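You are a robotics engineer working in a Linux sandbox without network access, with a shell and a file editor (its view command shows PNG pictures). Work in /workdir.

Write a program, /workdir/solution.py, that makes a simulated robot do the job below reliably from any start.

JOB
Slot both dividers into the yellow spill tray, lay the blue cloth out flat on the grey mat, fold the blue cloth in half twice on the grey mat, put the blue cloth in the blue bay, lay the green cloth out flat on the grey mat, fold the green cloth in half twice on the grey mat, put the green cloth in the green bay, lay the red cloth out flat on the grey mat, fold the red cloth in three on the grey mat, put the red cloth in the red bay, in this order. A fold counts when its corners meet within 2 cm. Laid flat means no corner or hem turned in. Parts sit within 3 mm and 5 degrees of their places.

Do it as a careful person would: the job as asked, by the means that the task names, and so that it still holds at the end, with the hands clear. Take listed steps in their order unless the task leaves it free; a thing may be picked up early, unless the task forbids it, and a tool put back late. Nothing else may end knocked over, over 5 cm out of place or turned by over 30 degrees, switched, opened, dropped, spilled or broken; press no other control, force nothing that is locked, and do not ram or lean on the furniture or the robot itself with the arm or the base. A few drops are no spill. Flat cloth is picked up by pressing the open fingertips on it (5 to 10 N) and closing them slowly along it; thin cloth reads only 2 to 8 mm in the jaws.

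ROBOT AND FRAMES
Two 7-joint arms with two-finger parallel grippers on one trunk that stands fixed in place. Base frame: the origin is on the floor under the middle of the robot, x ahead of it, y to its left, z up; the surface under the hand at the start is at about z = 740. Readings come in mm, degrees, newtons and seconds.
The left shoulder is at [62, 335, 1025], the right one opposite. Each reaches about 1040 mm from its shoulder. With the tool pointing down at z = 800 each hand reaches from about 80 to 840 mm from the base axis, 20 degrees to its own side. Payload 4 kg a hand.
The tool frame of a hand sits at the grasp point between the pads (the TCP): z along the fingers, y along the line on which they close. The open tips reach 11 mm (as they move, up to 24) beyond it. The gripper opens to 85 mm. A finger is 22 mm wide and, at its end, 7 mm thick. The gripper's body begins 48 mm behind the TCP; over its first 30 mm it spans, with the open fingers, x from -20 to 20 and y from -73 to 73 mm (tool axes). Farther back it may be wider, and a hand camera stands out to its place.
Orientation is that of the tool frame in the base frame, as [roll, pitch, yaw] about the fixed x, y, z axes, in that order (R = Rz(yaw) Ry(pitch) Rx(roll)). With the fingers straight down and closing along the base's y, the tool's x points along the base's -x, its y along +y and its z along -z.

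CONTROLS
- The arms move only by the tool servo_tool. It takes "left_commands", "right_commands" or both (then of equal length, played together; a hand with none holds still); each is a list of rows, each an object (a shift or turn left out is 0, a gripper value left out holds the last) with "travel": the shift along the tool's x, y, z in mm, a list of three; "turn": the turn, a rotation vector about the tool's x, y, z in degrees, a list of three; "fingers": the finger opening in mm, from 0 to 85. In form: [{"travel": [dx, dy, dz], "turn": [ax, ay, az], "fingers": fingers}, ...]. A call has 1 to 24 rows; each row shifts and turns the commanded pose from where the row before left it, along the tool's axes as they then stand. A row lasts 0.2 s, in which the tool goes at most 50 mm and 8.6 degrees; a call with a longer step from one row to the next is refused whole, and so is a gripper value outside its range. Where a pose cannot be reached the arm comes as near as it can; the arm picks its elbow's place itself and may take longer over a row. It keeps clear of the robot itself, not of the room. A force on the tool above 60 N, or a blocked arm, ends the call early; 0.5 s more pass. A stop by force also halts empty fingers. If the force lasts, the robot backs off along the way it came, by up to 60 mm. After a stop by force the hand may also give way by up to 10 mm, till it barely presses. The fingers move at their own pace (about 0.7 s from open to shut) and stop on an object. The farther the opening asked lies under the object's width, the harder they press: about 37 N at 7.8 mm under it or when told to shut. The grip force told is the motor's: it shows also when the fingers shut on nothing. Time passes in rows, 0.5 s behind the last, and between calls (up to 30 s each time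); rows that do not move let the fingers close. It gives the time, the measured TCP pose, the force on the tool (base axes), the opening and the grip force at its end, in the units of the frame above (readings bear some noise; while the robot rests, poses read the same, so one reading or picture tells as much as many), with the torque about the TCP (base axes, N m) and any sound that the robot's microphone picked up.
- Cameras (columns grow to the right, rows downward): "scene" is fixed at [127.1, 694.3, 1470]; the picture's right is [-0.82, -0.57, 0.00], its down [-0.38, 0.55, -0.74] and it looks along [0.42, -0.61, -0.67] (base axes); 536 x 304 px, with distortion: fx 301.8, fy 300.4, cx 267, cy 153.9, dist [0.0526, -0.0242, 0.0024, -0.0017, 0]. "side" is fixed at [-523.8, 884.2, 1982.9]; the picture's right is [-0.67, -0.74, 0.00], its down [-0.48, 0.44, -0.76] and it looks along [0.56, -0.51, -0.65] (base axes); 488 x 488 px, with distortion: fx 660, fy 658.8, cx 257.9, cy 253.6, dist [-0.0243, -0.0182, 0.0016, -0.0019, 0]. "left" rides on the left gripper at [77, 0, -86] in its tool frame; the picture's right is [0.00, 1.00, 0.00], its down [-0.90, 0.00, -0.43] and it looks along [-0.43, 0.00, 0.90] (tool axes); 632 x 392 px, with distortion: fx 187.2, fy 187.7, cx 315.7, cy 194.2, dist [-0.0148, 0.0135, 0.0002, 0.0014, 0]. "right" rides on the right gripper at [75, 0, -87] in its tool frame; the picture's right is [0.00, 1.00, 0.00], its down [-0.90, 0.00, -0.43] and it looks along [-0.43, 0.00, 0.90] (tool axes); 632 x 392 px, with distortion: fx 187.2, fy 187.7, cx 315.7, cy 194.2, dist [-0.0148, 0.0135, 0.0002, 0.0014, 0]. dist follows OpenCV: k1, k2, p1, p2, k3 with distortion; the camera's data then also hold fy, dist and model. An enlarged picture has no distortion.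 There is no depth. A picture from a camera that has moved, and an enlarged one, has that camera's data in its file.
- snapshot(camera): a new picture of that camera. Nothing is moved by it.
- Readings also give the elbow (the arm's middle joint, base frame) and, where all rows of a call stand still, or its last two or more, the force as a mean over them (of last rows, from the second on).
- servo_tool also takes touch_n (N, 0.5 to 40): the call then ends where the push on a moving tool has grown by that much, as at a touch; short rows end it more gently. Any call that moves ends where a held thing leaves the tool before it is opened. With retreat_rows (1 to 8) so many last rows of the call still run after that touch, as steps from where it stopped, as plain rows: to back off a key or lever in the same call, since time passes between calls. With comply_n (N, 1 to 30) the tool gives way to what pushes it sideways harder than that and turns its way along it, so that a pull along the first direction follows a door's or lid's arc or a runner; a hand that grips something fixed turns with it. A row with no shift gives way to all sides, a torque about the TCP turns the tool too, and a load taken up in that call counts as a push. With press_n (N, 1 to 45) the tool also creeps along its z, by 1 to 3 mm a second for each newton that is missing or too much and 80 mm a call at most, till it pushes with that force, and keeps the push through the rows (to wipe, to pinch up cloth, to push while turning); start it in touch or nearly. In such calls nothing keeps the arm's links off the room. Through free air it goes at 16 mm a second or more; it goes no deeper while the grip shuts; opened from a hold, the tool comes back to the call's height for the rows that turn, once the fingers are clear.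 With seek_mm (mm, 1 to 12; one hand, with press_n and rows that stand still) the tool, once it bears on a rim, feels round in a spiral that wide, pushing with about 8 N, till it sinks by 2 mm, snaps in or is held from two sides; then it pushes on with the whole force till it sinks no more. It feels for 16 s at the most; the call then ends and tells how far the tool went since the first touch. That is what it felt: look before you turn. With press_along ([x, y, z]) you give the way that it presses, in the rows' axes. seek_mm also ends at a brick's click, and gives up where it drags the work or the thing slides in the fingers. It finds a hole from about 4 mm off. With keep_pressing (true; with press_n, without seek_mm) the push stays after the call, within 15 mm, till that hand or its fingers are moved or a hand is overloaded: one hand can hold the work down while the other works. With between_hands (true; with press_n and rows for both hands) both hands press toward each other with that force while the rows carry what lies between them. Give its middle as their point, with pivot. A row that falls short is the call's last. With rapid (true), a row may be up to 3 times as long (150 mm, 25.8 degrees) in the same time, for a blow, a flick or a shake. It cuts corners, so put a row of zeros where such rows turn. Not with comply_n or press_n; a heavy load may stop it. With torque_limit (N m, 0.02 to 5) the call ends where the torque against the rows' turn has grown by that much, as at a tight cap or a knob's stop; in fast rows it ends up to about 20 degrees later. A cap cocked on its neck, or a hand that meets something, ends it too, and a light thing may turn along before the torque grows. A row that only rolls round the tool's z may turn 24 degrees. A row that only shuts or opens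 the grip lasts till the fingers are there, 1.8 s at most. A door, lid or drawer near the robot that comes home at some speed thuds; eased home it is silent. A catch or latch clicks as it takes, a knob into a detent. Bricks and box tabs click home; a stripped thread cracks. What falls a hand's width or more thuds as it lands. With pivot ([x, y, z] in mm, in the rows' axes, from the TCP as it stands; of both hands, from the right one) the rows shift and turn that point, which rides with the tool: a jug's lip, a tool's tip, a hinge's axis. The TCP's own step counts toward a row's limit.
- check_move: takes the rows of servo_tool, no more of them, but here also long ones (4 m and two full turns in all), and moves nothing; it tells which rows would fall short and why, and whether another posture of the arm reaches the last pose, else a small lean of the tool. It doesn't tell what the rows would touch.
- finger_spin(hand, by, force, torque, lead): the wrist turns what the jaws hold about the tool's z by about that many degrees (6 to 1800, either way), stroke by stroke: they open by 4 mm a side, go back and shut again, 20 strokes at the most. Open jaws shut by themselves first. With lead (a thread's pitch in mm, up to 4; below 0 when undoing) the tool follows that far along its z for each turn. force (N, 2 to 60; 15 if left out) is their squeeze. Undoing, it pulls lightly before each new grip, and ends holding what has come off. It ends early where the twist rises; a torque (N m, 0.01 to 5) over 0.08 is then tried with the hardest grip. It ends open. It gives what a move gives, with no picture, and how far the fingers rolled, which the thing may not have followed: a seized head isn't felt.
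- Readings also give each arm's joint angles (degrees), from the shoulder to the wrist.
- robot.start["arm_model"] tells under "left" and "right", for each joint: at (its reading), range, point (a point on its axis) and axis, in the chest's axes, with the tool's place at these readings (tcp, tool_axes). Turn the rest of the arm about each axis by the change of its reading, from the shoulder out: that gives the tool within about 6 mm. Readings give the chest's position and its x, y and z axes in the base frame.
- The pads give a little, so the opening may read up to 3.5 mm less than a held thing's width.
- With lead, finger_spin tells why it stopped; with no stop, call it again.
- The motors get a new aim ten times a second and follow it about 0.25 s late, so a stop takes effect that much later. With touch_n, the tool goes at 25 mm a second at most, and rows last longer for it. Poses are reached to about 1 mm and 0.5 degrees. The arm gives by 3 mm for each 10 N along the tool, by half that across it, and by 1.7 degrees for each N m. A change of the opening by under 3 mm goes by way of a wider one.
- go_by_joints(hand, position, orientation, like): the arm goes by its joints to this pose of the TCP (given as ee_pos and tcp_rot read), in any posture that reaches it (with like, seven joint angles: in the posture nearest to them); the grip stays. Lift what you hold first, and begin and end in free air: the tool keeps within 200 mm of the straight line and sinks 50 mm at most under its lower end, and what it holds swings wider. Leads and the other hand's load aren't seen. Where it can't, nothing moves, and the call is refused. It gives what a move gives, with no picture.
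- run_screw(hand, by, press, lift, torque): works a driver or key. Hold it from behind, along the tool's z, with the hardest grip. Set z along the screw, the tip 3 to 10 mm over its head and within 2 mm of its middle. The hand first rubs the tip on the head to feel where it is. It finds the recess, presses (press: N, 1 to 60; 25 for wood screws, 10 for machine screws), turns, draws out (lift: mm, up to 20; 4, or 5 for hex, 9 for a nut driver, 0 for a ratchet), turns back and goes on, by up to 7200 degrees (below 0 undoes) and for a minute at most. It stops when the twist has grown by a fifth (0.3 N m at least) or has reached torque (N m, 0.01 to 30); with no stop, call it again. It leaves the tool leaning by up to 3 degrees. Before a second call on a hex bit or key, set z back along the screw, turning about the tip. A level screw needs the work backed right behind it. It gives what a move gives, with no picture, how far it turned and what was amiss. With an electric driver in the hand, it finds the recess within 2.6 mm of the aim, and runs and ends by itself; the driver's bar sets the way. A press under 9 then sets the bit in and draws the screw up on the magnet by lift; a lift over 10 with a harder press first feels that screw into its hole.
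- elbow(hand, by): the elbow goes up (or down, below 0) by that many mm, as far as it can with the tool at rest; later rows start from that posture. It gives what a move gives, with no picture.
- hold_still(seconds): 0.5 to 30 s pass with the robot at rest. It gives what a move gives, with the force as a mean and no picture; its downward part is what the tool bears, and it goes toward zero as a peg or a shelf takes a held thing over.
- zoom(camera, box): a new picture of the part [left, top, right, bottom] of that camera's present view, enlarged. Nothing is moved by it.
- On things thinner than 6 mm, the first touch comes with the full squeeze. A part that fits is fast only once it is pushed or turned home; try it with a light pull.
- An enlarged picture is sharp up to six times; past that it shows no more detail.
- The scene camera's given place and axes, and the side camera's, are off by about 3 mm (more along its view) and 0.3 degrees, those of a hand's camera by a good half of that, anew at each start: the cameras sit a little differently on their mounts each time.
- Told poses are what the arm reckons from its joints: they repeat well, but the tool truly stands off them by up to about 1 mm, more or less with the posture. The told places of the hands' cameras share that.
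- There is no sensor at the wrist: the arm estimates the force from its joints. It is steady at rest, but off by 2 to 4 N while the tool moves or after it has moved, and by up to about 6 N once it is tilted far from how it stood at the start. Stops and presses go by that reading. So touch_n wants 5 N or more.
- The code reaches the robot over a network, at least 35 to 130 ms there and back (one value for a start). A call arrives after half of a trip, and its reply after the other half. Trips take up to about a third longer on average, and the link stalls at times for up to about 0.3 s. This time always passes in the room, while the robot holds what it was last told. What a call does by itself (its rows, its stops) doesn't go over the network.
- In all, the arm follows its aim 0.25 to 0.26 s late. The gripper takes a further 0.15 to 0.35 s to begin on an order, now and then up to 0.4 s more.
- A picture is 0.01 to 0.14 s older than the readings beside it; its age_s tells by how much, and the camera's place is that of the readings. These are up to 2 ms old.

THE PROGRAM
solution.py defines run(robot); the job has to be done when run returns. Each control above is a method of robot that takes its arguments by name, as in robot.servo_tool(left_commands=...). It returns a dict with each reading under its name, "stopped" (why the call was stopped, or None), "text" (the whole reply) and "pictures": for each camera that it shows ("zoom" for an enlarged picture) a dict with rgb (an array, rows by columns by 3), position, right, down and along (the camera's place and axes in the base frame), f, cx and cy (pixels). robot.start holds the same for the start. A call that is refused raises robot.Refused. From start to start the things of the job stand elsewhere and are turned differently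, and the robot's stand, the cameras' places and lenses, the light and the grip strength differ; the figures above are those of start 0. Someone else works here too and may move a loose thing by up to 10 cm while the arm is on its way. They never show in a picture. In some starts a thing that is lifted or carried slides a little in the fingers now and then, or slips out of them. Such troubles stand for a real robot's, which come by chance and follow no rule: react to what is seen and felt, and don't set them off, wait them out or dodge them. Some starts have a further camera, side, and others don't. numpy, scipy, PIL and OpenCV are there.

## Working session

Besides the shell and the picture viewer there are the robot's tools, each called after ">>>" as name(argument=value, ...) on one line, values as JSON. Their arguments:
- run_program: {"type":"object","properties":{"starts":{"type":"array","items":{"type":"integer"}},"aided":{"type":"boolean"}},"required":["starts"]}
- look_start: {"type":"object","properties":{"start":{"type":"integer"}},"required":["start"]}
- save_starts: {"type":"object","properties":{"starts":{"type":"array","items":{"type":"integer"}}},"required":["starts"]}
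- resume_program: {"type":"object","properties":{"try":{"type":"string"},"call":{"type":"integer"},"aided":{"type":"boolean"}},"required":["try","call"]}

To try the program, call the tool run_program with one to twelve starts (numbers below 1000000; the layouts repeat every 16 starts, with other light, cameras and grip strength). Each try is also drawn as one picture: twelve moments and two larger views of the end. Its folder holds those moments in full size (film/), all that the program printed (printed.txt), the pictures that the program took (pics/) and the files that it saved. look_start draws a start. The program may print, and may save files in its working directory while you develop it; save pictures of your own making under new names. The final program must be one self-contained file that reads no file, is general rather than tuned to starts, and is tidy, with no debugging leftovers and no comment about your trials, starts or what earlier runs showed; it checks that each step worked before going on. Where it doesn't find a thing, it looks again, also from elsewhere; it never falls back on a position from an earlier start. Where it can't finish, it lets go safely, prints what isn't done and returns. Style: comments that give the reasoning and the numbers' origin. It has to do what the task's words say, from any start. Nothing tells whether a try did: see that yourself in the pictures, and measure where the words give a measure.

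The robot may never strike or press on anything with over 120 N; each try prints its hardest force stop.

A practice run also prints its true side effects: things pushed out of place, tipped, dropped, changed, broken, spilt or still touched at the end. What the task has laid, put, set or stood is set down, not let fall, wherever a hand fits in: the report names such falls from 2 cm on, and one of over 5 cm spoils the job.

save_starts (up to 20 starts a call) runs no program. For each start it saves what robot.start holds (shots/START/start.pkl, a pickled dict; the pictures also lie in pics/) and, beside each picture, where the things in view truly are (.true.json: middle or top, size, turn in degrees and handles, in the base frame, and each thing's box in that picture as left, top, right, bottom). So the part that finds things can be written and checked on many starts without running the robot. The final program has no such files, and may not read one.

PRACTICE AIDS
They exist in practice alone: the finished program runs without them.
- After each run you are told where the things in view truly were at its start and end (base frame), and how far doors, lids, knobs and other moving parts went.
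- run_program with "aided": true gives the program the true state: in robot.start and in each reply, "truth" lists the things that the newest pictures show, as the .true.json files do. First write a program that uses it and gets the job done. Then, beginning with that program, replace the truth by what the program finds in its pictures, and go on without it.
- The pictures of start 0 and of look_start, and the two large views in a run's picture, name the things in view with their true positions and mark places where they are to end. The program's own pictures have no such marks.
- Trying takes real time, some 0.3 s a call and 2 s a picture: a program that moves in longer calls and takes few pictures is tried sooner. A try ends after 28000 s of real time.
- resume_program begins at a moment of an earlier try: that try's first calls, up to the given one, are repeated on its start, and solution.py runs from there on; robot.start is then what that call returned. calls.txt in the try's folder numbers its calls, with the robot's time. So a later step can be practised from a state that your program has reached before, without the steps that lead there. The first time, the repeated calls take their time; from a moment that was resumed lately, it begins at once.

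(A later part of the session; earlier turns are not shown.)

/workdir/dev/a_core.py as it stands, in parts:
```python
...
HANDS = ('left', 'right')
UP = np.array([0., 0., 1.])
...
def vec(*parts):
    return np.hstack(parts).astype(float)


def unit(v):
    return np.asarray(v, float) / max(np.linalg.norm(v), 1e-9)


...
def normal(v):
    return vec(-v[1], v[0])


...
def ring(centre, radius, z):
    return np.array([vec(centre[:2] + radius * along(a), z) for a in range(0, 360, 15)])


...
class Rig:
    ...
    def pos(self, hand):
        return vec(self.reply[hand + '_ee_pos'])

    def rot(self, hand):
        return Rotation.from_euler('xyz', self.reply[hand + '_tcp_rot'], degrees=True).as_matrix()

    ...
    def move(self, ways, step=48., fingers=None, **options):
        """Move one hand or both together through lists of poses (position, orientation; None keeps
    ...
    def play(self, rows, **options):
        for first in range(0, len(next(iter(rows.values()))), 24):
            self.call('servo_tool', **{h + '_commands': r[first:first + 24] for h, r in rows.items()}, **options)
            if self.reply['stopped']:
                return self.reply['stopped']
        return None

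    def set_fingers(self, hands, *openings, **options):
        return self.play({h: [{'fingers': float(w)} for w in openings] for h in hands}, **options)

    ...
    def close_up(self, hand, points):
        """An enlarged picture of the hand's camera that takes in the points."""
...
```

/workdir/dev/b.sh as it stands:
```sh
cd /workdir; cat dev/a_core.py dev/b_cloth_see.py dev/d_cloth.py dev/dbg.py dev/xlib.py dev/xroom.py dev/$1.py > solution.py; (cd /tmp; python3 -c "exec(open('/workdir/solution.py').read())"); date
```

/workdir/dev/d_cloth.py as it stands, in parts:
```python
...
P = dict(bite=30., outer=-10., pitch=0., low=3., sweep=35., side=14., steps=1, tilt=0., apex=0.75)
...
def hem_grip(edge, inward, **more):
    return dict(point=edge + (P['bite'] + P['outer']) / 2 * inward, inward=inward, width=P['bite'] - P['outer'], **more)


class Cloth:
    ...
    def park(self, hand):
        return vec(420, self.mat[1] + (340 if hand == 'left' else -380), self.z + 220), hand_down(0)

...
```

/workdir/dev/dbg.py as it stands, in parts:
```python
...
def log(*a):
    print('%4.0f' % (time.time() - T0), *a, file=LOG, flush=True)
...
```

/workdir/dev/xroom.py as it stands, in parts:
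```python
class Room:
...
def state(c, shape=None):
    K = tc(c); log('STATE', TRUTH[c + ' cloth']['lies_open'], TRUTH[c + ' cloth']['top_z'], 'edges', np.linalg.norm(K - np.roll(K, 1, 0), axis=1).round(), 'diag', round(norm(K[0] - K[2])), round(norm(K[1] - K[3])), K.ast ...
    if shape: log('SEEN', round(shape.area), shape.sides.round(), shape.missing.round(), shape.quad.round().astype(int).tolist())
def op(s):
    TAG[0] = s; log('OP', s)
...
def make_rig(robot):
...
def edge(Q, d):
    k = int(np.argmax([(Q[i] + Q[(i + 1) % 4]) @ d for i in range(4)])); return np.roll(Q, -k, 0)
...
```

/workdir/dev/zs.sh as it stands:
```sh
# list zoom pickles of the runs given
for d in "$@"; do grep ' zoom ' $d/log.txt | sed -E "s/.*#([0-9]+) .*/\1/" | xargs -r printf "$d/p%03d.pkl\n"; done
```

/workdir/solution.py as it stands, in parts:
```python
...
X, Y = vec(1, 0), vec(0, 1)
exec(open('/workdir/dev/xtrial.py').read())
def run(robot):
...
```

>>> resume_program(try="009_start3", call=61, aided=true)

```text
start 3: the program ran to its end; ended at 190 s after 29 calls; force stops 0; side effects: none; picture: runs/012_start3/film.png
truly, at the start (base frame, mm): long divider middle [781.0, -309.0, 765.0], turned -108.0 degrees; short divider middle [739.0, -296.0, 765.0], turned -108.0 degrees; blue cloth middle [442.0, 313.0, 757.0], its own corners [[404.0, 375.0, 741.0], [380.0, 275.0, 741.0], [542.0, 212.0, 741.0], [488.0, 426.0, 741.0]], 43% lying open; grey mat top [475.0, 10.0, 741.0], turned -90.0 degrees; blue bay top [419.0, -272.0, 744.0], turned -90.0 degrees; green cloth middle [723.0, 342.0, 758.0], its own corners [[736.0, 378.0, 741.0], [780.0, 289.0, 760.0], [753.0, 373.0, 789.0], [622.0, 386.0, 741.0]], 25% lying open; green bay top [590.0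, -272.0, 744.0], turned -90.0 degrees; red cloth middle [721.0, 88.0, 759.0], its own corners [[682.0, 117.0, 741.0], [738.0, -8.0, 742.0], [687.0, 78.0, 785.0], [667.0, 195.0, 741.0]], 24% lying open; red bay top [505.0, -424.0, 744.0], turned -90.0 degrees; spill tray middle [505.0, -340.0, 757.0], turned -90.0 degrees; divider stand middle [760.0, -302.0, 748.0], turned -108.0 degrees
truly, at the end (base frame, mm): long divider middle [781.0, -309.0, 765.0], turned -108.0 degrees; short divider middle [739.0, -296.0, 765.0], turned -108.0 degrees; blue cloth middle [407.0, 10.0, 745.0], its own corners [[352.0, -118.0, 742.0], [359.0, 120.0, 742.0], [352.0, 135.0, 750.0], [330.0, -101.0, 742.0]], 52% lying open; grey mat top [475.0, 10.0, 741.0], turned -90.0 degrees; blue bay top [419.0, -272.0, 744.0], turned -90.0 degrees; green cloth middle [723.0, 342.0, 758.0], its own corners [[736.0, 378.0, 741.0], [780.0, 289.0, 760.0], [753.0, 373.0, 789.0], [622.0, 386.0, 741.0]], 25% lying open; green bay top [590.0, -272.0, 744.0], turned -90.0 degrees; red cloth middle [721.0, 88.0, 759.0], its own corners [[682.0, 117.0, 741.0], [738.0, -8.0, 742.0], [687.0, 78.0, 785.0], [667.0, 195.0, 741.0]], 24% lying open; red bay top [505.0, -424.0, 744.0], turned -90.0 degrees; spill tray middle [505.0, -340.0, 757.0], turned -90.0 degrees; divider stand middle [760.0, -302.0, 748.0], turned -108.0 degrees
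```

```bash
cd /workdir; d=$(ls -d runs/* | tail -1); echo $d; cut -c1-170 $d/log.txt | grep -vE "PLAN|SEEN" | sed -E 's/q=\[[^]]*\]//g'; RAW=1 python3 dev/show.py 3 500 $(bash dev/zs.sh $d); head -3 $d/calls.txt
```

```text
runs/012_start3
   1 /workdir/runs/012_start3
   2 #1 t=146.4  L p=[ 427.    10.7 1052.4] F=[-0.8 -0.4  2.1] gap=85.1  R p=[ 419.8 -369.8  960.2] F=[-3.9  1.7  1.4] gap=85.1 q=[  3  13 
   3 #2 zoom left 
   4 STATE 1.0 754.0 edges [252. 258. 249. 254.] diag 358 359 [[346, -128, 742], [348, 130, 742], [597, 127, 750], [598, -127, 747]]
   4 OP fold1
   9 #3 t=151.2  L p=[592.  111.4 767.9] F=[ 0.3 -0.1  1.1] gap=40.5  R p=[ 589.7 -121.1  767.2] F=[-1.9  0.2  1.1] gap=40.1 q=[ 34  55  26
  13 #4 t=152.9 {'press_n': 7} L p=[592.4 111.1 764.5] F=[-2.7  0.   7.3] gap=40.9  R p=[ 589.9 -120.6  765. ] F=[-3.2  1.   6.9] gap=40.1 
  20 #5 t=154.3 {'press_n': 7} L p=[591.3 109.2 767. ] F=[-2.5 -0.9  7. ] gap=2.1  R p=[ 587.7 -119.7  767.4] F=[-7.2  1.   7.7] gap=6.1 q=
  26 #6 t=156.3  L p=[485.  114.4 857. ] F=[ 0.4 -2.9 -0.5] gap=2.1  R p=[ 483.3 -117.6  857.9] F=[-1.7  2.4  1.4] gap=2.1 q=[ 45  37  29  
  26    corner in tool right [-3.6  0.1  7.9] left [-18.6  -0.6  20. ]
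  32 #7 t=158.3  L p=[375.  116.2 772.4] F=[ 0.3 -3.8  2.7] gap=2.1  R p=[ 375.1 -116.   771.6] F=[-2.3  3.9  1.2] gap=2.1 q=[ 49  38  23 1
  36 #8 t=159.6  L p=[374.8 117.2 771.3] F=[ 0.7 -1.5  1.2] gap=16.0  R p=[ 374.9 -116.6  770.8] F=[-2.   1.   0.7] gap=16.0 q=[ 49  38  23
  39 #9 t=161.2  L p=[363.2 117.4 841.8] F=[-0.6  0.3  0.2] gap=23.9  R p=[ 363.1 -116.4  840.9] F=[-0.9 -1.2  2. ] gap=23.9 q=[  56   29  
  42 #10 t=164.5  L p=[ 427.6   10.6 1051.4] F=[-0.6 -1.1 -0.7] gap=84.7  R p=[ 421.1 -369.5  962.2] F=[-0.9  0.7 -0.7] gap=85.1 q=[ 10  13
  43 #11 zoom left fold1
  43 STATE 0.51 757.0 edges [  9. 258.  14. 247.] diag 255 250 [[353, -126, 742], [360, 132, 742], [350, 129, 752], [350, -118, 743]]
  43 OP trial b45/-4 t5 f7
  47 #12 t=167.3  L p=[362.9 110.1 771.1] F=[0.4 0.6 1.3] gap=48.8  R p=[ 420.1 -369.7  960. ] F=[-1.1  2.   1.2] gap=85.1 q=[ 10  13  20 1
  53 #13 t=169.5 {'press_n': 7} L p=[362.7 109.2 764.8] F=[-2.2 -2.2  6.1] gap=49.2  
  65 #14 t=172.1 {'press_n': 7} L p=[364.  107.8 767.1] F=[-0.9  0.6  7.4] gap=3.2  
  69 #15 t=173.1  L p=[362.5 109.4 794. ] F=[-0.7 -1.4  0.5] gap=3.2  
  69 STATE 0.49 793.0 edges [ 33. 232.  13. 211.] diag 234 209 [[352, -122, 742], [359, 108, 770], [351, 109, 780], [330, -97, 742]]
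  70 #16 zoom left trial b45/-4 t5 f7
  74 #17 t=174.1  L p=[364.2 107.6 770.3] F=[0.1 0.3 2.9] gap=3.2  
  77 #18 t=175.5  L p=[364.2 107.6 770.4] F=[-0.3 -0.2  2.6] gap=23.9  
  79 #19 t=176.5  L p=[364.  107.6 827.2] F=[-1.   0.   0.5] gap=23.9  
  79 OP trial b45/-4 t9 f7
  83 #20 t=178.9  L p=[421.4 349.2 961.2] F=[ 0.2  0.5 -0.3] gap=23.9  R p=[ 364.3 -112.3  774.2] F=[-2.   1.3  1.1] gap=49.2 q=[ 28  34  -
  85 #21 t=181.1 {'press_n': 7} R p=[ 364.2 -111.5  767. ] F=[-3.3  2.4  6.3] gap=49.6  
  89 #22 t=182.7 {'press_n': 7} R p=[ 364.8 -112.3  767.2] F=[-3.3 -1.4  6.2] gap=0.0  
  92 #23 t=183.7  R p=[ 364.8 -111.7  795.4] F=[-1.6  1.1  0.3] gap=0.0  
  92 STATE 0.52 760.0 edges [ 28. 238.  18. 237.] diag 253 223 [[352, -118, 742], [359, 120, 742], [352, 135, 750], [330, -101, 742]]
  94 #24 zoom right trial b45/-4 t9 f7
  95 #25 t=184.7  R p=[ 364.5 -112.3  770.1] F=[-1.4  0.7  1.9] gap=0.0  
  97 #26 t=185.9  R p=[ 364.4 -112.4  770.1] F=[-1.2  1.2  1.6] gap=23.9  
  99 #27 t=187.1  R p=[ 364.8 -111.7  826.9] F=[-2.8  0.5  0.8] gap=23.9  
 101 #28 t=190.0  L p=[ 426.1   10.4 1052.1] F=[-1.7 -0.1  0.4] gap=85.1  R p=[ 421.2 -370.2  960.3] F=[-2.   0.3  2.1] gap=85.1 q=[  7  13
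 102 #29 zoom left trial b45/-4 t9 f7
 103 STATE 0.52 760.0 edges [ 28. 238.  18. 237.] diag 253 223 [[352, -118, 742], [359, 120, 742], [352, 135, 750], [330, -101, 742]]
1 8.1 s go_by_joints
2 16.3 s go_by_joints
3 17.6 s servo_tool
```

View /tmp/m.png

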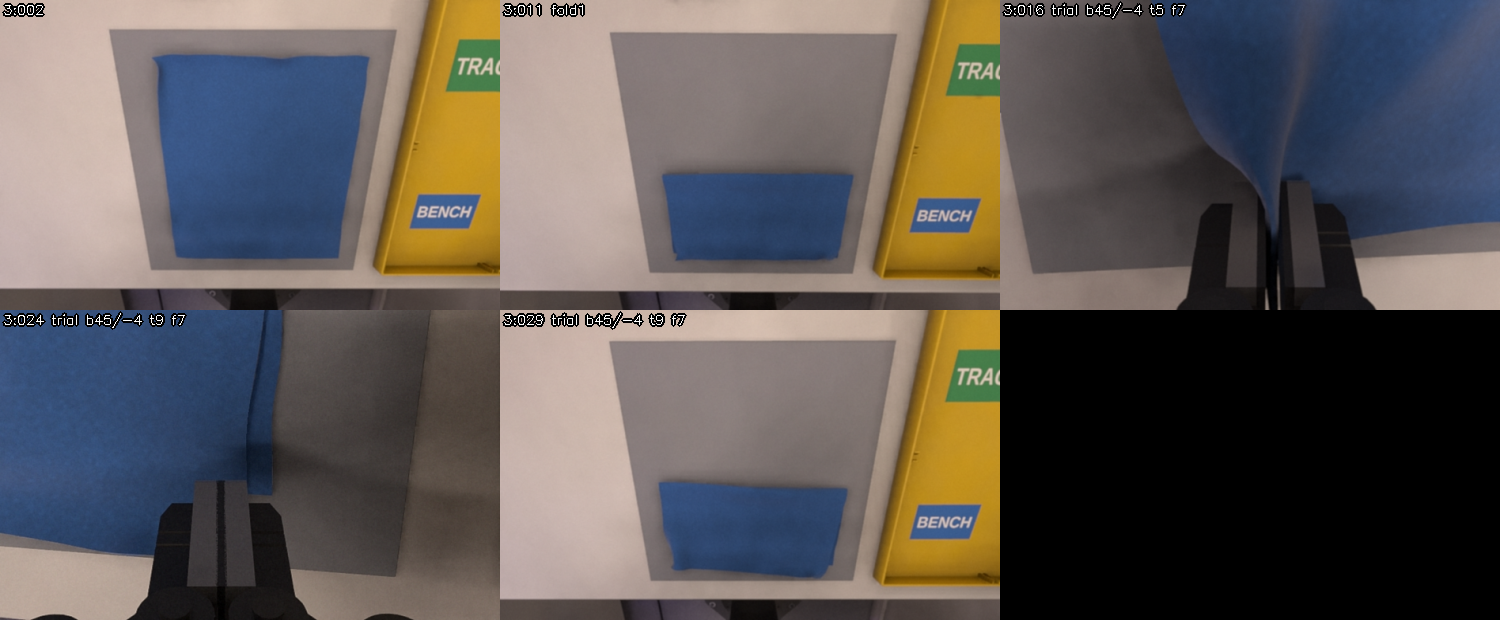

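```bash
cd /workdir; cat > dev/xtrial.py <<'E'
def trial(C, pt, inward, bite, outer, tilt, force, asym=1., pics=0, lift=30, hand=None, step=4):
    rig = C.rig
    P.update(bite=bite, outer=outer, tilt=tilt)
    op('b%d/%d t%.1f f%d a%.1f' % (bite, outer, tilt, force, asym))
    g = hem_grip(pt, inward)
    plan = C.plan([(abs(rig.chain[h].shoulder[1] - pt[1]) / 20, {h: (g, [])}) for h in ([hand] if hand else HANDS)])
    h, (_, poses) = next(iter(plan.items())); pos, rot = poses[0]; w = g['width']
    rig.move({o: [(pos + z * UP, rot) for z in (70, 1 + w / 2 * np.sin(np.radians(tilt)))] if o == h else C.park(o) for o in HANDS}, fingers={h: w})
    rig.set_fingers([h], *[w] * 6, press_n=force)
    ws = np.linspace(w, 0, int(w // step) + 1); d = rot.T @ vec(inward, 0) * asym * (ws[0] - ws[1]) / 2
    rows = [{'fingers': float(f), 'travel': d.tolist()} for f in ws[1:]]
    z = rig.pos(h)
    for part in np.array_split(np.array(rows), max(pics, 1)):
        rig.play({h: list(part)}, press_n=force)
        if pics > 1: rig.close_up(h, ring(rig.pos(h), 40, z[2] - 15))
    z = rig.pos(h); rig.move({h: (z + lift * UP, None)}, step=15); state(C.colour)
    if pics: rig.close_up(h, ring(z, 40, z[2] + lift - 15))
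    rig.move({h: (z + 3 * UP, None)}, step=15); rig.set_fingers([h], 24); rig.move({h: (z + 60 * UP, None)})
E
cat > dev/x6.py <<'E'
exec(open('/workdir/dev/xtrial.py').read())
def run(robot):
    rig = make_rig(robot); room = Room(); c = 'blue'; C = Cloth(rig, room, c, 258)
    def look(where=None, **k):
        s = C.look(where, **k); state(c, s); return s
    s = look()
    Q = edge(s.quad, Y); e = unit(Q[1] - Q[0])
    trial(C, Q[1] - 16 * e, normal(e), 40, -5, 3, 7, pics=3)
    Q = edge(s.quad, -Y); e = unit(Q[1] - Q[0])
    trial(C, Q[0] + 16 * e, normal(e), 40, -5, 1.5, 7, pics=3)
    Q = edge(s.quad, -X); e = unit(Q[1] - Q[0])
    trial(C, (Q[0] + Q[1]) / 2, normal(e), 40, -5, 5, 7, pics=3)
    Q = edge(s.quad, X); e = unit(Q[1] - Q[0])
    trial(C, (Q[0] + Q[1]) / 2, normal(e), 40, -5, 3, 7, pics=3)
E
bash dev/b.sh x6; sed -n '70,73p' runs/012_start3/calls.txt
cat > dev/l.sh <<'E'
# short log of the newest run
cd /workdir; d=$(ls -d runs/* | tail -1); echo $d; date; grep -E "${1:-OP|STATE|press_n|!!}" $d/log.txt | sed -E "s/q=\[[^]]*\]//g; s/\{'press_n': ([0-9]+)\}/p\1/; s/^ *[0-9]+ //; s/ +/ /g" | cut -c1-170
E
```

```text
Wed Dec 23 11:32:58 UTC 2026
70 161.2 s servo_tool
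71 164.5 s servo_tool
72 164.5 s zoom
73 167.3 s servo_tool
```

>>> resume_program(try="012_start3", call=72, aided=true)

```text
start 3: the program ran to its end; ended at 229 s after 56 calls; force stops 0; side effects: none; picture: runs/013_start3/film.png
truly, at the start (base frame, mm): long divider middle [781.0, -309.0, 765.0], turned -108.0 degrees; short divider middle [739.0, -296.0, 765.0], turned -108.0 degrees; blue cloth middle [442.0, 313.0, 757.0], its own corners [[404.0, 375.0, 741.0], [380.0, 275.0, 741.0], [542.0, 212.0, 741.0], [488.0, 426.0, 741.0]], 43% lying open; grey mat top [475.0, 10.0, 741.0], turned -90.0 degrees; blue bay top [419.0, -272.0, 744.0], turned -90.0 degrees; green cloth middle [723.0, 342.0, 758.0], its own corners [[736.0, 378.0, 741.0], [780.0, 289.0, 760.0], [753.0, 373.0, 789.0], [622.0, 386.0, 741.0]], 25% lying open; green bay top [590.0, -272.0, 744.0], turned -90.0 degrees; red cloth middle [721.0, 88.0, 759.0], its own corners [[682.0, 117.0, 741.0], [738.0, -8.0, 742.0], [687.0, 78.0, 785.0], [667.0, 195.0, 741.0]], 24% lying open; red bay top [505.0, -424.0, 744.0], turned -90.0 degrees; spill tray middle [505.0, -340.0, 757.0], turned -90.0 degrees; divider stand middle [760.0, -302.0, 748.0], turned -108.0 degrees
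truly, at the end (base frame, mm): long divider middle [781.0, -309.0, 765.0], turned -108.0 degrees; short divider middle [739.0, -296.0, 765.0], turned -108.0 degrees; blue cloth middle [413.0, 1.0, 749.0], its own corners [[351.0, -110.0, 742.0], [358.0, 107.0, 755.0], [354.0, 114.0, 755.0], [351.0, -111.0, 744.0]], 41% lying open; grey mat top [475.0, 10.0, 741.0], turned -90.0 degrees; blue bay top [419.0, -272.0, 744.0], turned -90.0 degrees; green cloth middle [723.0, 342.0, 758.0], its own corners [[736.0, 378.0, 741.0], [780.0, 289.0, 760.0], [753.0, 373.0, 789.0], [622.0, 386.0, 741.0]], 25% lying open; green bay top [590.0, -272.0, 744.0], turned -90.0 degrees; red cloth middle [721.0, 88.0, 759.0], its own corners [[682.0, 117.0, 741.0], [738.0, -8.0, 742.0], [687.0, 78.0, 785.0], [667.0, 195.0, 741.0]], 24% lying open; red bay top [505.0, -424.0, 744.0], turned -90.0 degrees; spill tray middle [505.0, -340.0, 757.0], turned -90.0 degrees; divider stand middle [760.0, -302.0, 748.0], turned -108.0 degrees
```

```bash
cd /workdir; bash dev/l.sh; RAW=1 python3 dev/show.py 4 400 $(bash dev/zs.sh $(ls -d runs/* | tail -1) | tail -n +2)
```

```text
runs/013_start3
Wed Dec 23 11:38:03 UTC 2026
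STATE 0.51 757.0 edges [ 9. 258. 14. 247.] diag 255 250 [[353, -126, 742], [360, 132, 742], [350, 129, 752], [350, -118, 743]]
OP b40/-5 t3.0 f7 a1.0
#4 t=169.9 p7 L p=[361.4 111.9 764.5] F=[-1. -0.9 8.3] gap=45.2 
#5 t=171.3 p7 L p=[361.9 104.1 766.1] F=[-1.6 2.1 7.9] gap=27.2 
#7 t=173.2 p7 L p=[361.7 97.6 767.6] F=[-0.9 4.4 9.6] gap=10.4 
#9 t=174.5 p7 L p=[361. 89.7 770.6] F=[-3.5 0.7 12.3] gap=3.6 
STATE 0.47 794.0 edges [ 10. 219. 10. 210.] diag 220 210 [[353, -126, 742], [359, 90, 776], [350, 90, 781], [350, -117, 743]]
OP b40/-5 t1.5 f7 a1.0
#18 t=186.8 p7 R p=[ 363.8 -114. 764.8] F=[-1.9 0.8 6.4] gap=45.6 
#19 t=188.2 p7 R p=[ 363.8 -104.9 767.1] F=[-2.6 -1.2 9.8] gap=26.0 
#21 t=189.6 p7 R p=[364. -98.6 767.9] F=[-1.2 -3. 9.1] gap=11.2 
#23 t=191.5 p7 R p=[363.9 -93.7 767.9] F=[-2. -3.5 7.8] gap=8.7 
STATE 0.48 785.0 edges [ 6. 207. 13. 215.] diag 216 207 [[354, -96, 770], [357, 110, 750], [349, 119, 754], [352, -95, 776]]
OP b40/-5 t5.0 f7 a1.0
#31 t=201.8 p7 R p=[362.9 -1.4 765.6] F=[-4.2 1.1 6.1] gap=45.2 
#32 t=203.2 p7 R p=[368.6 -0.7 766.9] F=[-5.9 -0.1 6.5] gap=26.8 
#34 t=205.2 p7 R p=[379. -0.6 767.1] F=[-4.4 -0.3 3.7] gap=9.1 
#36 t=206.9 p7 R p=[383.8 -0.5 767.3] F=[-8. -0.2 6.5] gap=3.6 
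STATE 0.44 792.0 edges [ 2. 211. 10. 215.] diag 216 210 [[349, -107, 742], [354, 104, 753], [346, 109, 755], [348, -106, 744]]
OP b40/-5 t3.0 f7 a1.0
#45 t=220.2 p7 R p=[458.6 -2.6 765.5] F=[-2.9 -0.3 8.2] gap=46.0 
#46 t=222.3 p7 R p=[452.9 -2.1 767.5] F=[ 2.2 -1. 7.8] gap=27.2 
#48 t=223.8 p7 R p=[445. -2.1 768.1] F=[4.6 1.1 8. ] gap=10.8 
#50 t=225.0 p7 R p=[438.4 -1.8 768.8] F=[3.3 1.7 6.5] gap=3.2 
STATE 0.38 787.0 edges [ 2. 217. 9. 224.] diag 223 217 [[351, -110, 742], [358, 106, 755], [352, 113, 755], [351, -111, 744]]
```

View /tmp/m.png

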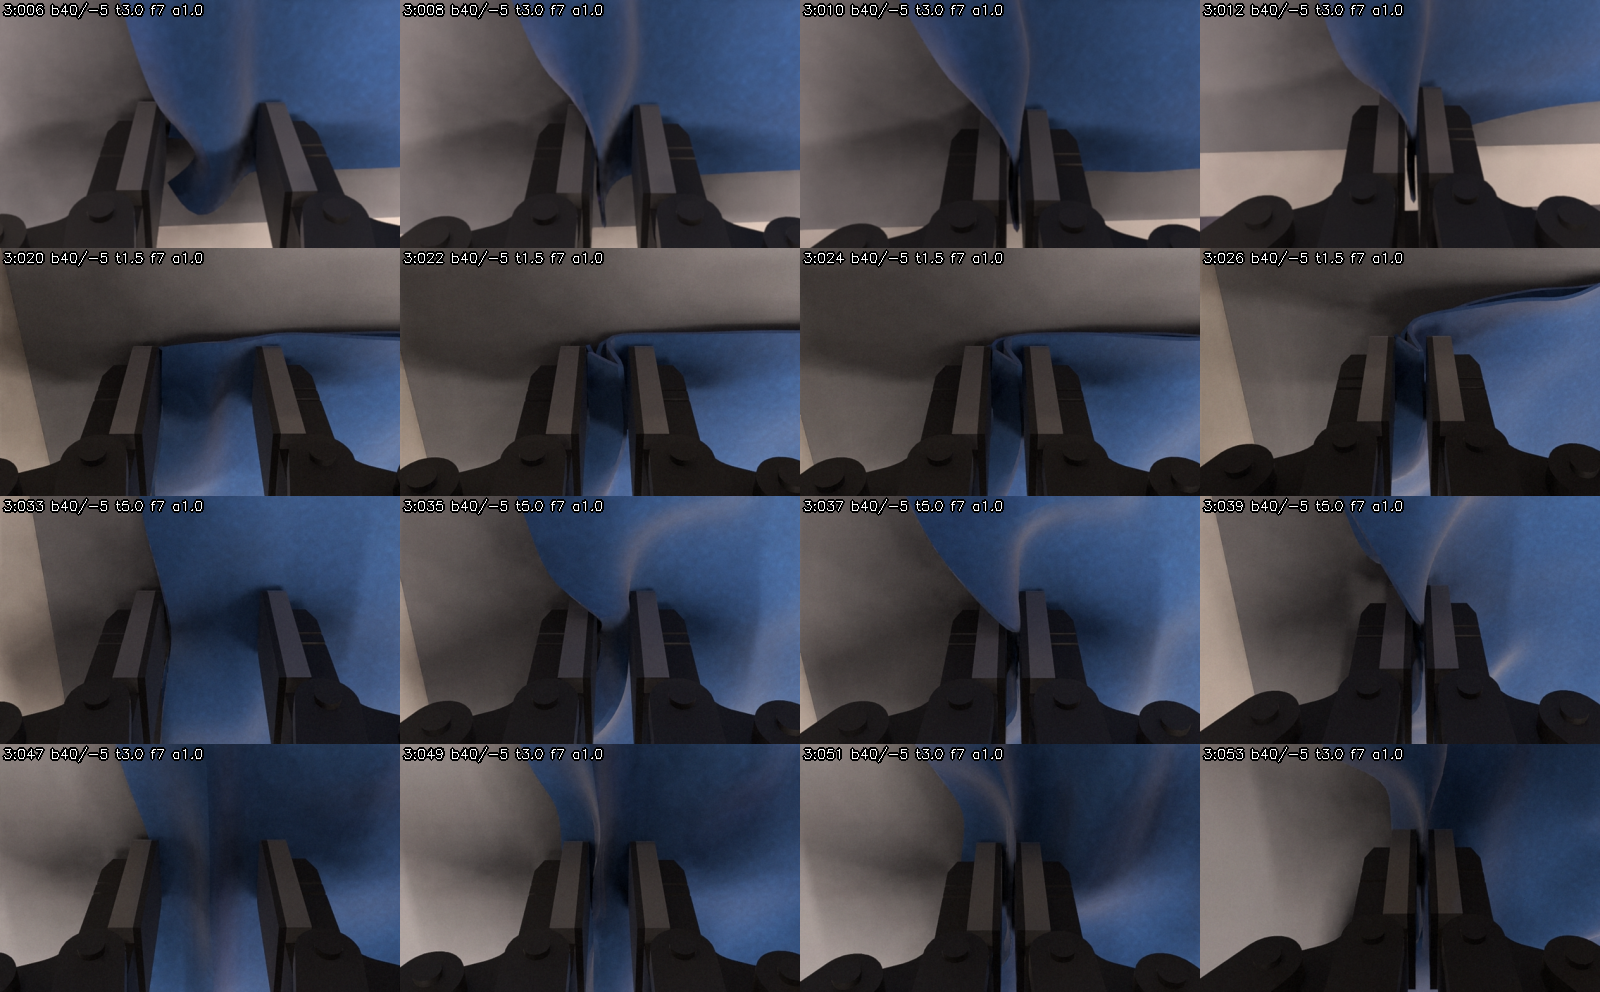

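```bash
cd /workdir; ls; ls dev; wc -l dev/*.py
```

```text
dev
pics
runs
shots
solution.py
start0
a_core.py
b.sh
b_cloth_see.py
base.py
d_cloth.py
data.py
dbg.py
fake.py
kin.py
l.sh
mont.py
ops.py
show.py
x1.py
x2.py
x3.py
x4.py
x5.py
x6.py
xlib.py
xroom.py
xtrial.py
zs.sh
  279 dev/a_core.py
  133 dev/b_cloth_see.py
  125 dev/base.py
  220 dev/d_cloth.py
   14 dev/data.py
   29 dev/dbg.py
   31 dev/fake.py
   37 dev/kin.py
   14 dev/mont.py
   15 dev/ops.py
   27 dev/show.py
   40 dev/x1.py
   38 dev/x2.py
   34 dev/x3.py
   35 dev/x4.py
   60 dev/x5.py
   14 dev/x6.py
   25 dev/xlib.py
   23 dev/xroom.py
   18 dev/xtrial.py
 1211 total
```

```bash
cd /workdir; cat dev/a_core.py
```

```text
import itertools

import numpy as np
import cv2
from scipy import ndimage, optimize
from scipy.spatial.transform import Rotation

HANDS = ('left', 'right')
UP = np.array([0., 0., 1.])


class Trouble(Exception):
    """A step has failed; the text tells which."""


# ---------------------------------------------------------------- geometry

def vec(*parts):
    return np.hstack(parts).astype(float)


def unit(v):
    return np.asarray(v, float) / max(np.linalg.norm(v), 1e-9)


def norm(v):
    return float(np.linalg.norm(v))


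def heading(v):
    return float(np.degrees(np.arctan2(v[1], v[0])))


def along(degrees):
    return vec(np.cos(np.radians(degrees)), np.sin(np.radians(degrees)))


def normal(v):
    return vec(-v[1], v[0])


def wrap(degrees, period=360.):
    return (degrees + period / 2) % period - period / 2


def turn_about(axis, degrees):
    return Rotation.from_rotvec(unit(axis) * np.radians(degrees)).as_matrix()


def tipped(lean, toward):
    """The turn that tips downward fingers by `lean` degrees toward the heading `toward`."""
    return turn_about(vec(-normal(along(toward)), 0), lean)


def hand_down(camera_side, lean=0., toward=0.):
    """Fingers down, with the hand camera (the tool's x) on the side of the given heading."""
    return tipped(lean, toward) @ turn_about(UP, camera_side) @ np.diag([1., -1., -1.])


def ring(centre, radius, z):
    return np.array([vec(centre[:2] + radius * along(a), z) for a in range(0, 360, 15)])


# ---------------------------------------------------------------- cameras

def project(pic, points):
    """Pixels of base-frame points; points behind the camera land far outside the picture."""
    d = np.asarray(points, float) - pic['position']
    depth = np.maximum(d @ pic['along'], 1e-3)
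    x, y = np.clip(d @ pic['right'] / depth, -3, 3), np.clip(d @ pic['down'] / depth, -3, 3)
    if pic.get('dist') is not None:
        k1, k2, p1, p2, k3 = pic['dist']
        r2 = x * x + y * y
        gain = 1 + np.minimum(r2, 4) * (k1 + np.minimum(r2, 4) * (k2 + np.minimum(r2, 4) * k3))
        x, y = (x * gain + 2 * p1 * x * y + p2 * (r2 + 2 * x * x),
                y * gain + p1 * (r2 + 2 * y * y) + 2 * p2 * x * y)
    return np.stack([pic['f'] * x + pic['cx'], pic.get('fy', pic['f']) * y + pic['cy']], -1)


def sample(pic, points, image=None):
    """The picture's values at base-frame points (a grid of them), and which of them are in view."""
    image = pic['rgb'] if image is None else image
    uv = project(pic, points).astype(np.float32)
    seen = (uv[..., 0] >= 0) & (uv[..., 0] <= image.shape[1] - 1) & (uv[..., 1] >= 0) & (uv[..., 1] <= image.shape[0] - 1)
    return cv2.remap(image, uv[..., 0], uv[..., 1], cv2.INTER_LINEAR, borderMode=cv2.BORDER_REPLICATE), seen


class Plan:
    """A picture redrawn as a map of the level plane at height z: columns along x, rows along y."""

    def __init__(self, pic, low, high, z, cell):
        self.pic, self.low, self.z, self.cell = pic, vec(low), z, cell
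        x, y = np.meshgrid(np.arange(low[0], high[0], cell), np.arange(low[1], high[1], cell))
        self.xy = np.stack([x, y], -1)
        self.rgb, self.seen = sample(pic, np.dstack([x, y, np.full_like(x, z)]))

    def to_mm(self, pixels):
        return self.low + np.asarray(pixels, float) * self.cell

    def to_px(self, points):
        return (np.asarray(points, float)[..., :2] - self.low) / self.cell


# ---------------------------------------------------------------- arms

class Chain:
    """The arm model of robot.start, to choose poses that the arm reaches with its elbow up."""

    def __init__(self, start, hand):
        model = start['arm_model'][hand]
        chest, axes = vec(start['chest position']), np.array(start['chest axes']).T
        self.at = vec(model['at'])
        self.points = np.array(model['point']) @ axes.T + chest
        self.axes = np.array([unit(axes @ a) for a in model['axis']])
        self.tcp, self.rot = axes @ model['tcp'] + chest, axes @ np.array(model['tool_axes']).T
        self.shoulder = self.points[0][:2]

    def forward(self, joints):
        turns = Rotation.from_rotvec(self.axes * np.radians(joints - self.at)[:, None]).as_matrix()
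        rot, shift, points, axes = np.eye(3), np.zeros(3), [], []
        for point, axis, turn in zip(self.points, self.axes, turns):
            points.append(rot @ point + shift)
            axes.append(rot @ axis)
            shift = shift + rot @ (point - turn @ point)
            rot = rot @ turn
        return rot @ self.tcp + shift, rot @ self.rot, np.array(points), np.array(axes)

    def solve(self, pos, rot):
        """Joint angles with the upper arm unrolled (elbow straight up), or None if out of easy reach."""
        joints = vec(0, 30, 0, 80, 0, 70, 0)
        for _ in range(50):
            at, turned, points, axes = self.forward(joints)
            error = vec(pos - at, 200 * Rotation.from_matrix(rot @ turned.T).as_rotvec())
            if norm(error) < 0.5:
                joints = wrap(joints)
                # Some ten degrees inside the ranges, and 20 from a stretched elbow.
                easy = 20 < joints[3] < 138 and abs(joints[4]) < 150 and abs(joints[5]) < 110 and abs(joints[6]) < 155
                return joints if easy else None
            jacobian = np.vstack([np.cross(axes, at - points).T, 200 * axes.T])
            jacobian[:, 2] = 0
            step = jacobian.T @ np.linalg.solve(jacobian @ jacobian.T + 25 * np.eye(6), error)
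            joints = joints + np.degrees(step * min(1, 0.4 / max(np.abs(step).max(), 1e-9)))
        return None


def body(chain, pos, rot):
    """The forearm, hand and camera at a pose, as spheres (x, y, z, radius), or None if out of easy reach."""
    joints = chain.solve(pos, rot)
    if joints is None:
        return None
    points = chain.forward(joints)[2]
    links = np.vstack([np.linspace(points[3], points[5], 6), np.linspace(points[5], points[6], 4)])
    hand = np.array([[0, 0, 5, 18], [0, 30, -40, 24], [0, -30, -40, 24], [0, 0, -90, 42], [76, 25, -100, 28], [76, -25, -100, 28]])
    return np.vstack([np.c_[links, np.full(len(links), 50)], np.c_[pos + hand[:, :3] @ rot.T, hand[:, 3]]])


def clearance(a, b):
    return float((np.linalg.norm(a[:, None, :3] - b[:, :3], axis=2) - a[:, 3:] - b[:, 3]).min())


class Rig:
    """The robot, moved by poses in the base frame."""

    def __init__(self, robot):
        self.robot, self.reply = robot, robot.start
        self.chain = {h: Chain(robot.start, h) for h in HANDS}
        self.mount = {}
        for h in HANDS:
            pic, rot = robot.start['pictures'][h], self.rot(h)
            self.mount[h] = dict(pic, position=rot.T @ (pic['position'] - self.pos(h)),
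                                 **{k: rot.T @ pic[k] for k in ('right', 'down', 'along')})

    def call(self, control, **arguments):
        reply = getattr(self.robot, control)(**arguments)
        if 'left_ee_pos' in reply:
            self.reply = reply
        return reply

    def pos(self, hand):
        return vec(self.reply[hand + '_ee_pos'])

    def rot(self, hand):
        return Rotation.from_euler('xyz', self.reply[hand + '_tcp_rot'], degrees=True).as_matrix()

    def gap(self, hand):
        return self.reply[hand + '_finger_gap']

    def force(self, hand):
        return vec(self.reply[hand + '_contact_force'])

    def outward(self, hand, point):
        """Heading from the shoulder to the point. With the camera on that side the wrist roll is mid-range."""
        return heading(point[:2] - self.chain[hand].shoulder)

    def reaches(self, hand, pos, rot):
        return self.chain[hand].solve(pos, rot) is not None

    def reset_posture(self, hand, pos, rot):
        self.call('go_by_joints', hand=hand, position=pos.tolist(), like=self.chain[hand].solve(pos, rot).tolist(),
                  orientation=Rotation.from_matrix(rot).as_euler('xyz', degrees=True).tolist())

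    def tilt_and_spin(self, hand, pos, rot):
        """An orientation as a tilt of the fingers and a spin about the vertical. The spin is counted
        round the middle of the wrist's range, so that a turn never passes the wrist's end stop."""
        axis = np.cross(-UP, rot[:, 2])
        tilt = unit(axis) * np.arctan2(norm(axis), -rot[2, 2])
        spin = heading(Rotation.from_rotvec(-tilt).apply(rot[:, 0]))
        middle = self.outward(hand, pos - 300 * rot[:, 2])
        return vec(tilt, middle + wrap(spin - middle))

    def move(self, ways, step=48., fingers=None, **options):
        """Move one hand or both together through lists of poses (position, orientation; None keeps
        it), at most `step` mm a row. Returns why the move was stopped, or None."""
        ways = {h: w if isinstance(w, list) else [w] for h, w in ways.items()}
        states = {h: [vec(self.pos(h), self.tilt_and_spin(h, self.pos(h), self.rot(h)))] for h in ways}
        for k in range(max(len(w) for w in ways.values())):
            goals, count = {}, 1
            for h, way in ways.items():
                pos, rot = way[min(k, len(way) - 1)]
                last = states[h][-1]
                goals[h] = vec(last[:3] if pos is None else pos,
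                               last[3:] if rot is None else self.tilt_and_spin(h, last[:3] if pos is None else pos, rot))
                change = goals[h] - last
                # A row may turn 8.6 degrees.
                turn = np.hypot(np.degrees(norm(change[3:6])), change[6])
                count = max(count, int(np.ceil(norm(change[:3]) / step - 1e-6)), int(np.ceil(turn / 8.)))
            for h in ways:
                states[h] += list(np.linspace(states[h][-1], goals[h], count + 1)[1:])
        rows = {}
        for h, track in states.items():
            rots = [Rotation.from_rotvec(s[3:6]).as_matrix() @ hand_down(s[6]) for s in track]
            rows[h] = [{'travel': (r0.T @ (s1 - s0)[:3]).tolist(),
                        'turn': Rotation.from_matrix(r0.T @ r1).as_rotvec(degrees=True).tolist()}
                       for s0, s1, r0, r1 in zip(track, track[1:], rots, rots[1:])]
            opening = fingers.get(h) if isinstance(fingers, dict) else fingers
            if opening is not None:
                rows[h][0]['fingers'] = float(opening)
        return self.play(rows, **options)

    def play(self, rows, **options):
        for first in range(0, len(next(iter(rows.values()))), 24):
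            self.call('servo_tool', **{h + '_commands': r[first:first + 24] for h, r in rows.items()}, **options)
            if self.reply['stopped']:
                return self.reply['stopped']
        return None

    def set_fingers(self, hands, *openings, **options):
        return self.play({h: [{'fingers': float(w)} for w in openings] for h in hands}, **options)

    def camera(self, hand, pos=None, rot=None):
        """The hand camera's data with the tool at the given pose, or as it stands."""
        pos, rot = (self.pos(hand), self.rot(hand)) if pos is None else (pos, rot)
        mount = self.mount[hand]
        return dict(mount, position=pos + rot @ mount['position'], **{k: rot @ mount[k] for k in ('right', 'down', 'along')})

    def snapshot(self, camera):
        return self.call('snapshot', camera=camera)['pictures'][camera]

    def close_up(self, hand, points):
        """An enlarged picture of the hand's camera that takes in the points."""
        cam = self.camera(hand)
        size = vec(cam['rgb'].shape[1::-1])
        uv = project(cam, points)
        # An enlargement is sharp up to six times.
        half = np.minimum(np.maximum(np.ptp(uv, axis=0), size / 6), size) / 2
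        middle = np.clip((uv.min(0) + uv.max(0)) / 2, half, size - half)
        box = np.round(vec(middle - half, middle + half)).astype(int).tolist()
        return self.call('zoom', camera=hand, box=box)['pictures']['zoom']

    def view_pose(self, hand, point, distance, camera_side=None):
        """A pose that shows the point clear of the fingers, as nearly from above as the reach allows."""
        out = self.outward(hand, point)
        for lean in (0, 8, 16, 24, 32, 40, 48):
            rot = hand_down(out if camera_side is None else camera_side, lean, out)
            # The part of the picture above the fingers has its middle 4 degrees off the tool's z.
            pos = point - rot @ (distance * unit([-0.07, 0, 1]) + self.mount[hand]['position'])
            if self.reaches(hand, pos, rot):
                return pos, rot
        raise Trouble('no view of a thing at %s' % np.round(point))
```

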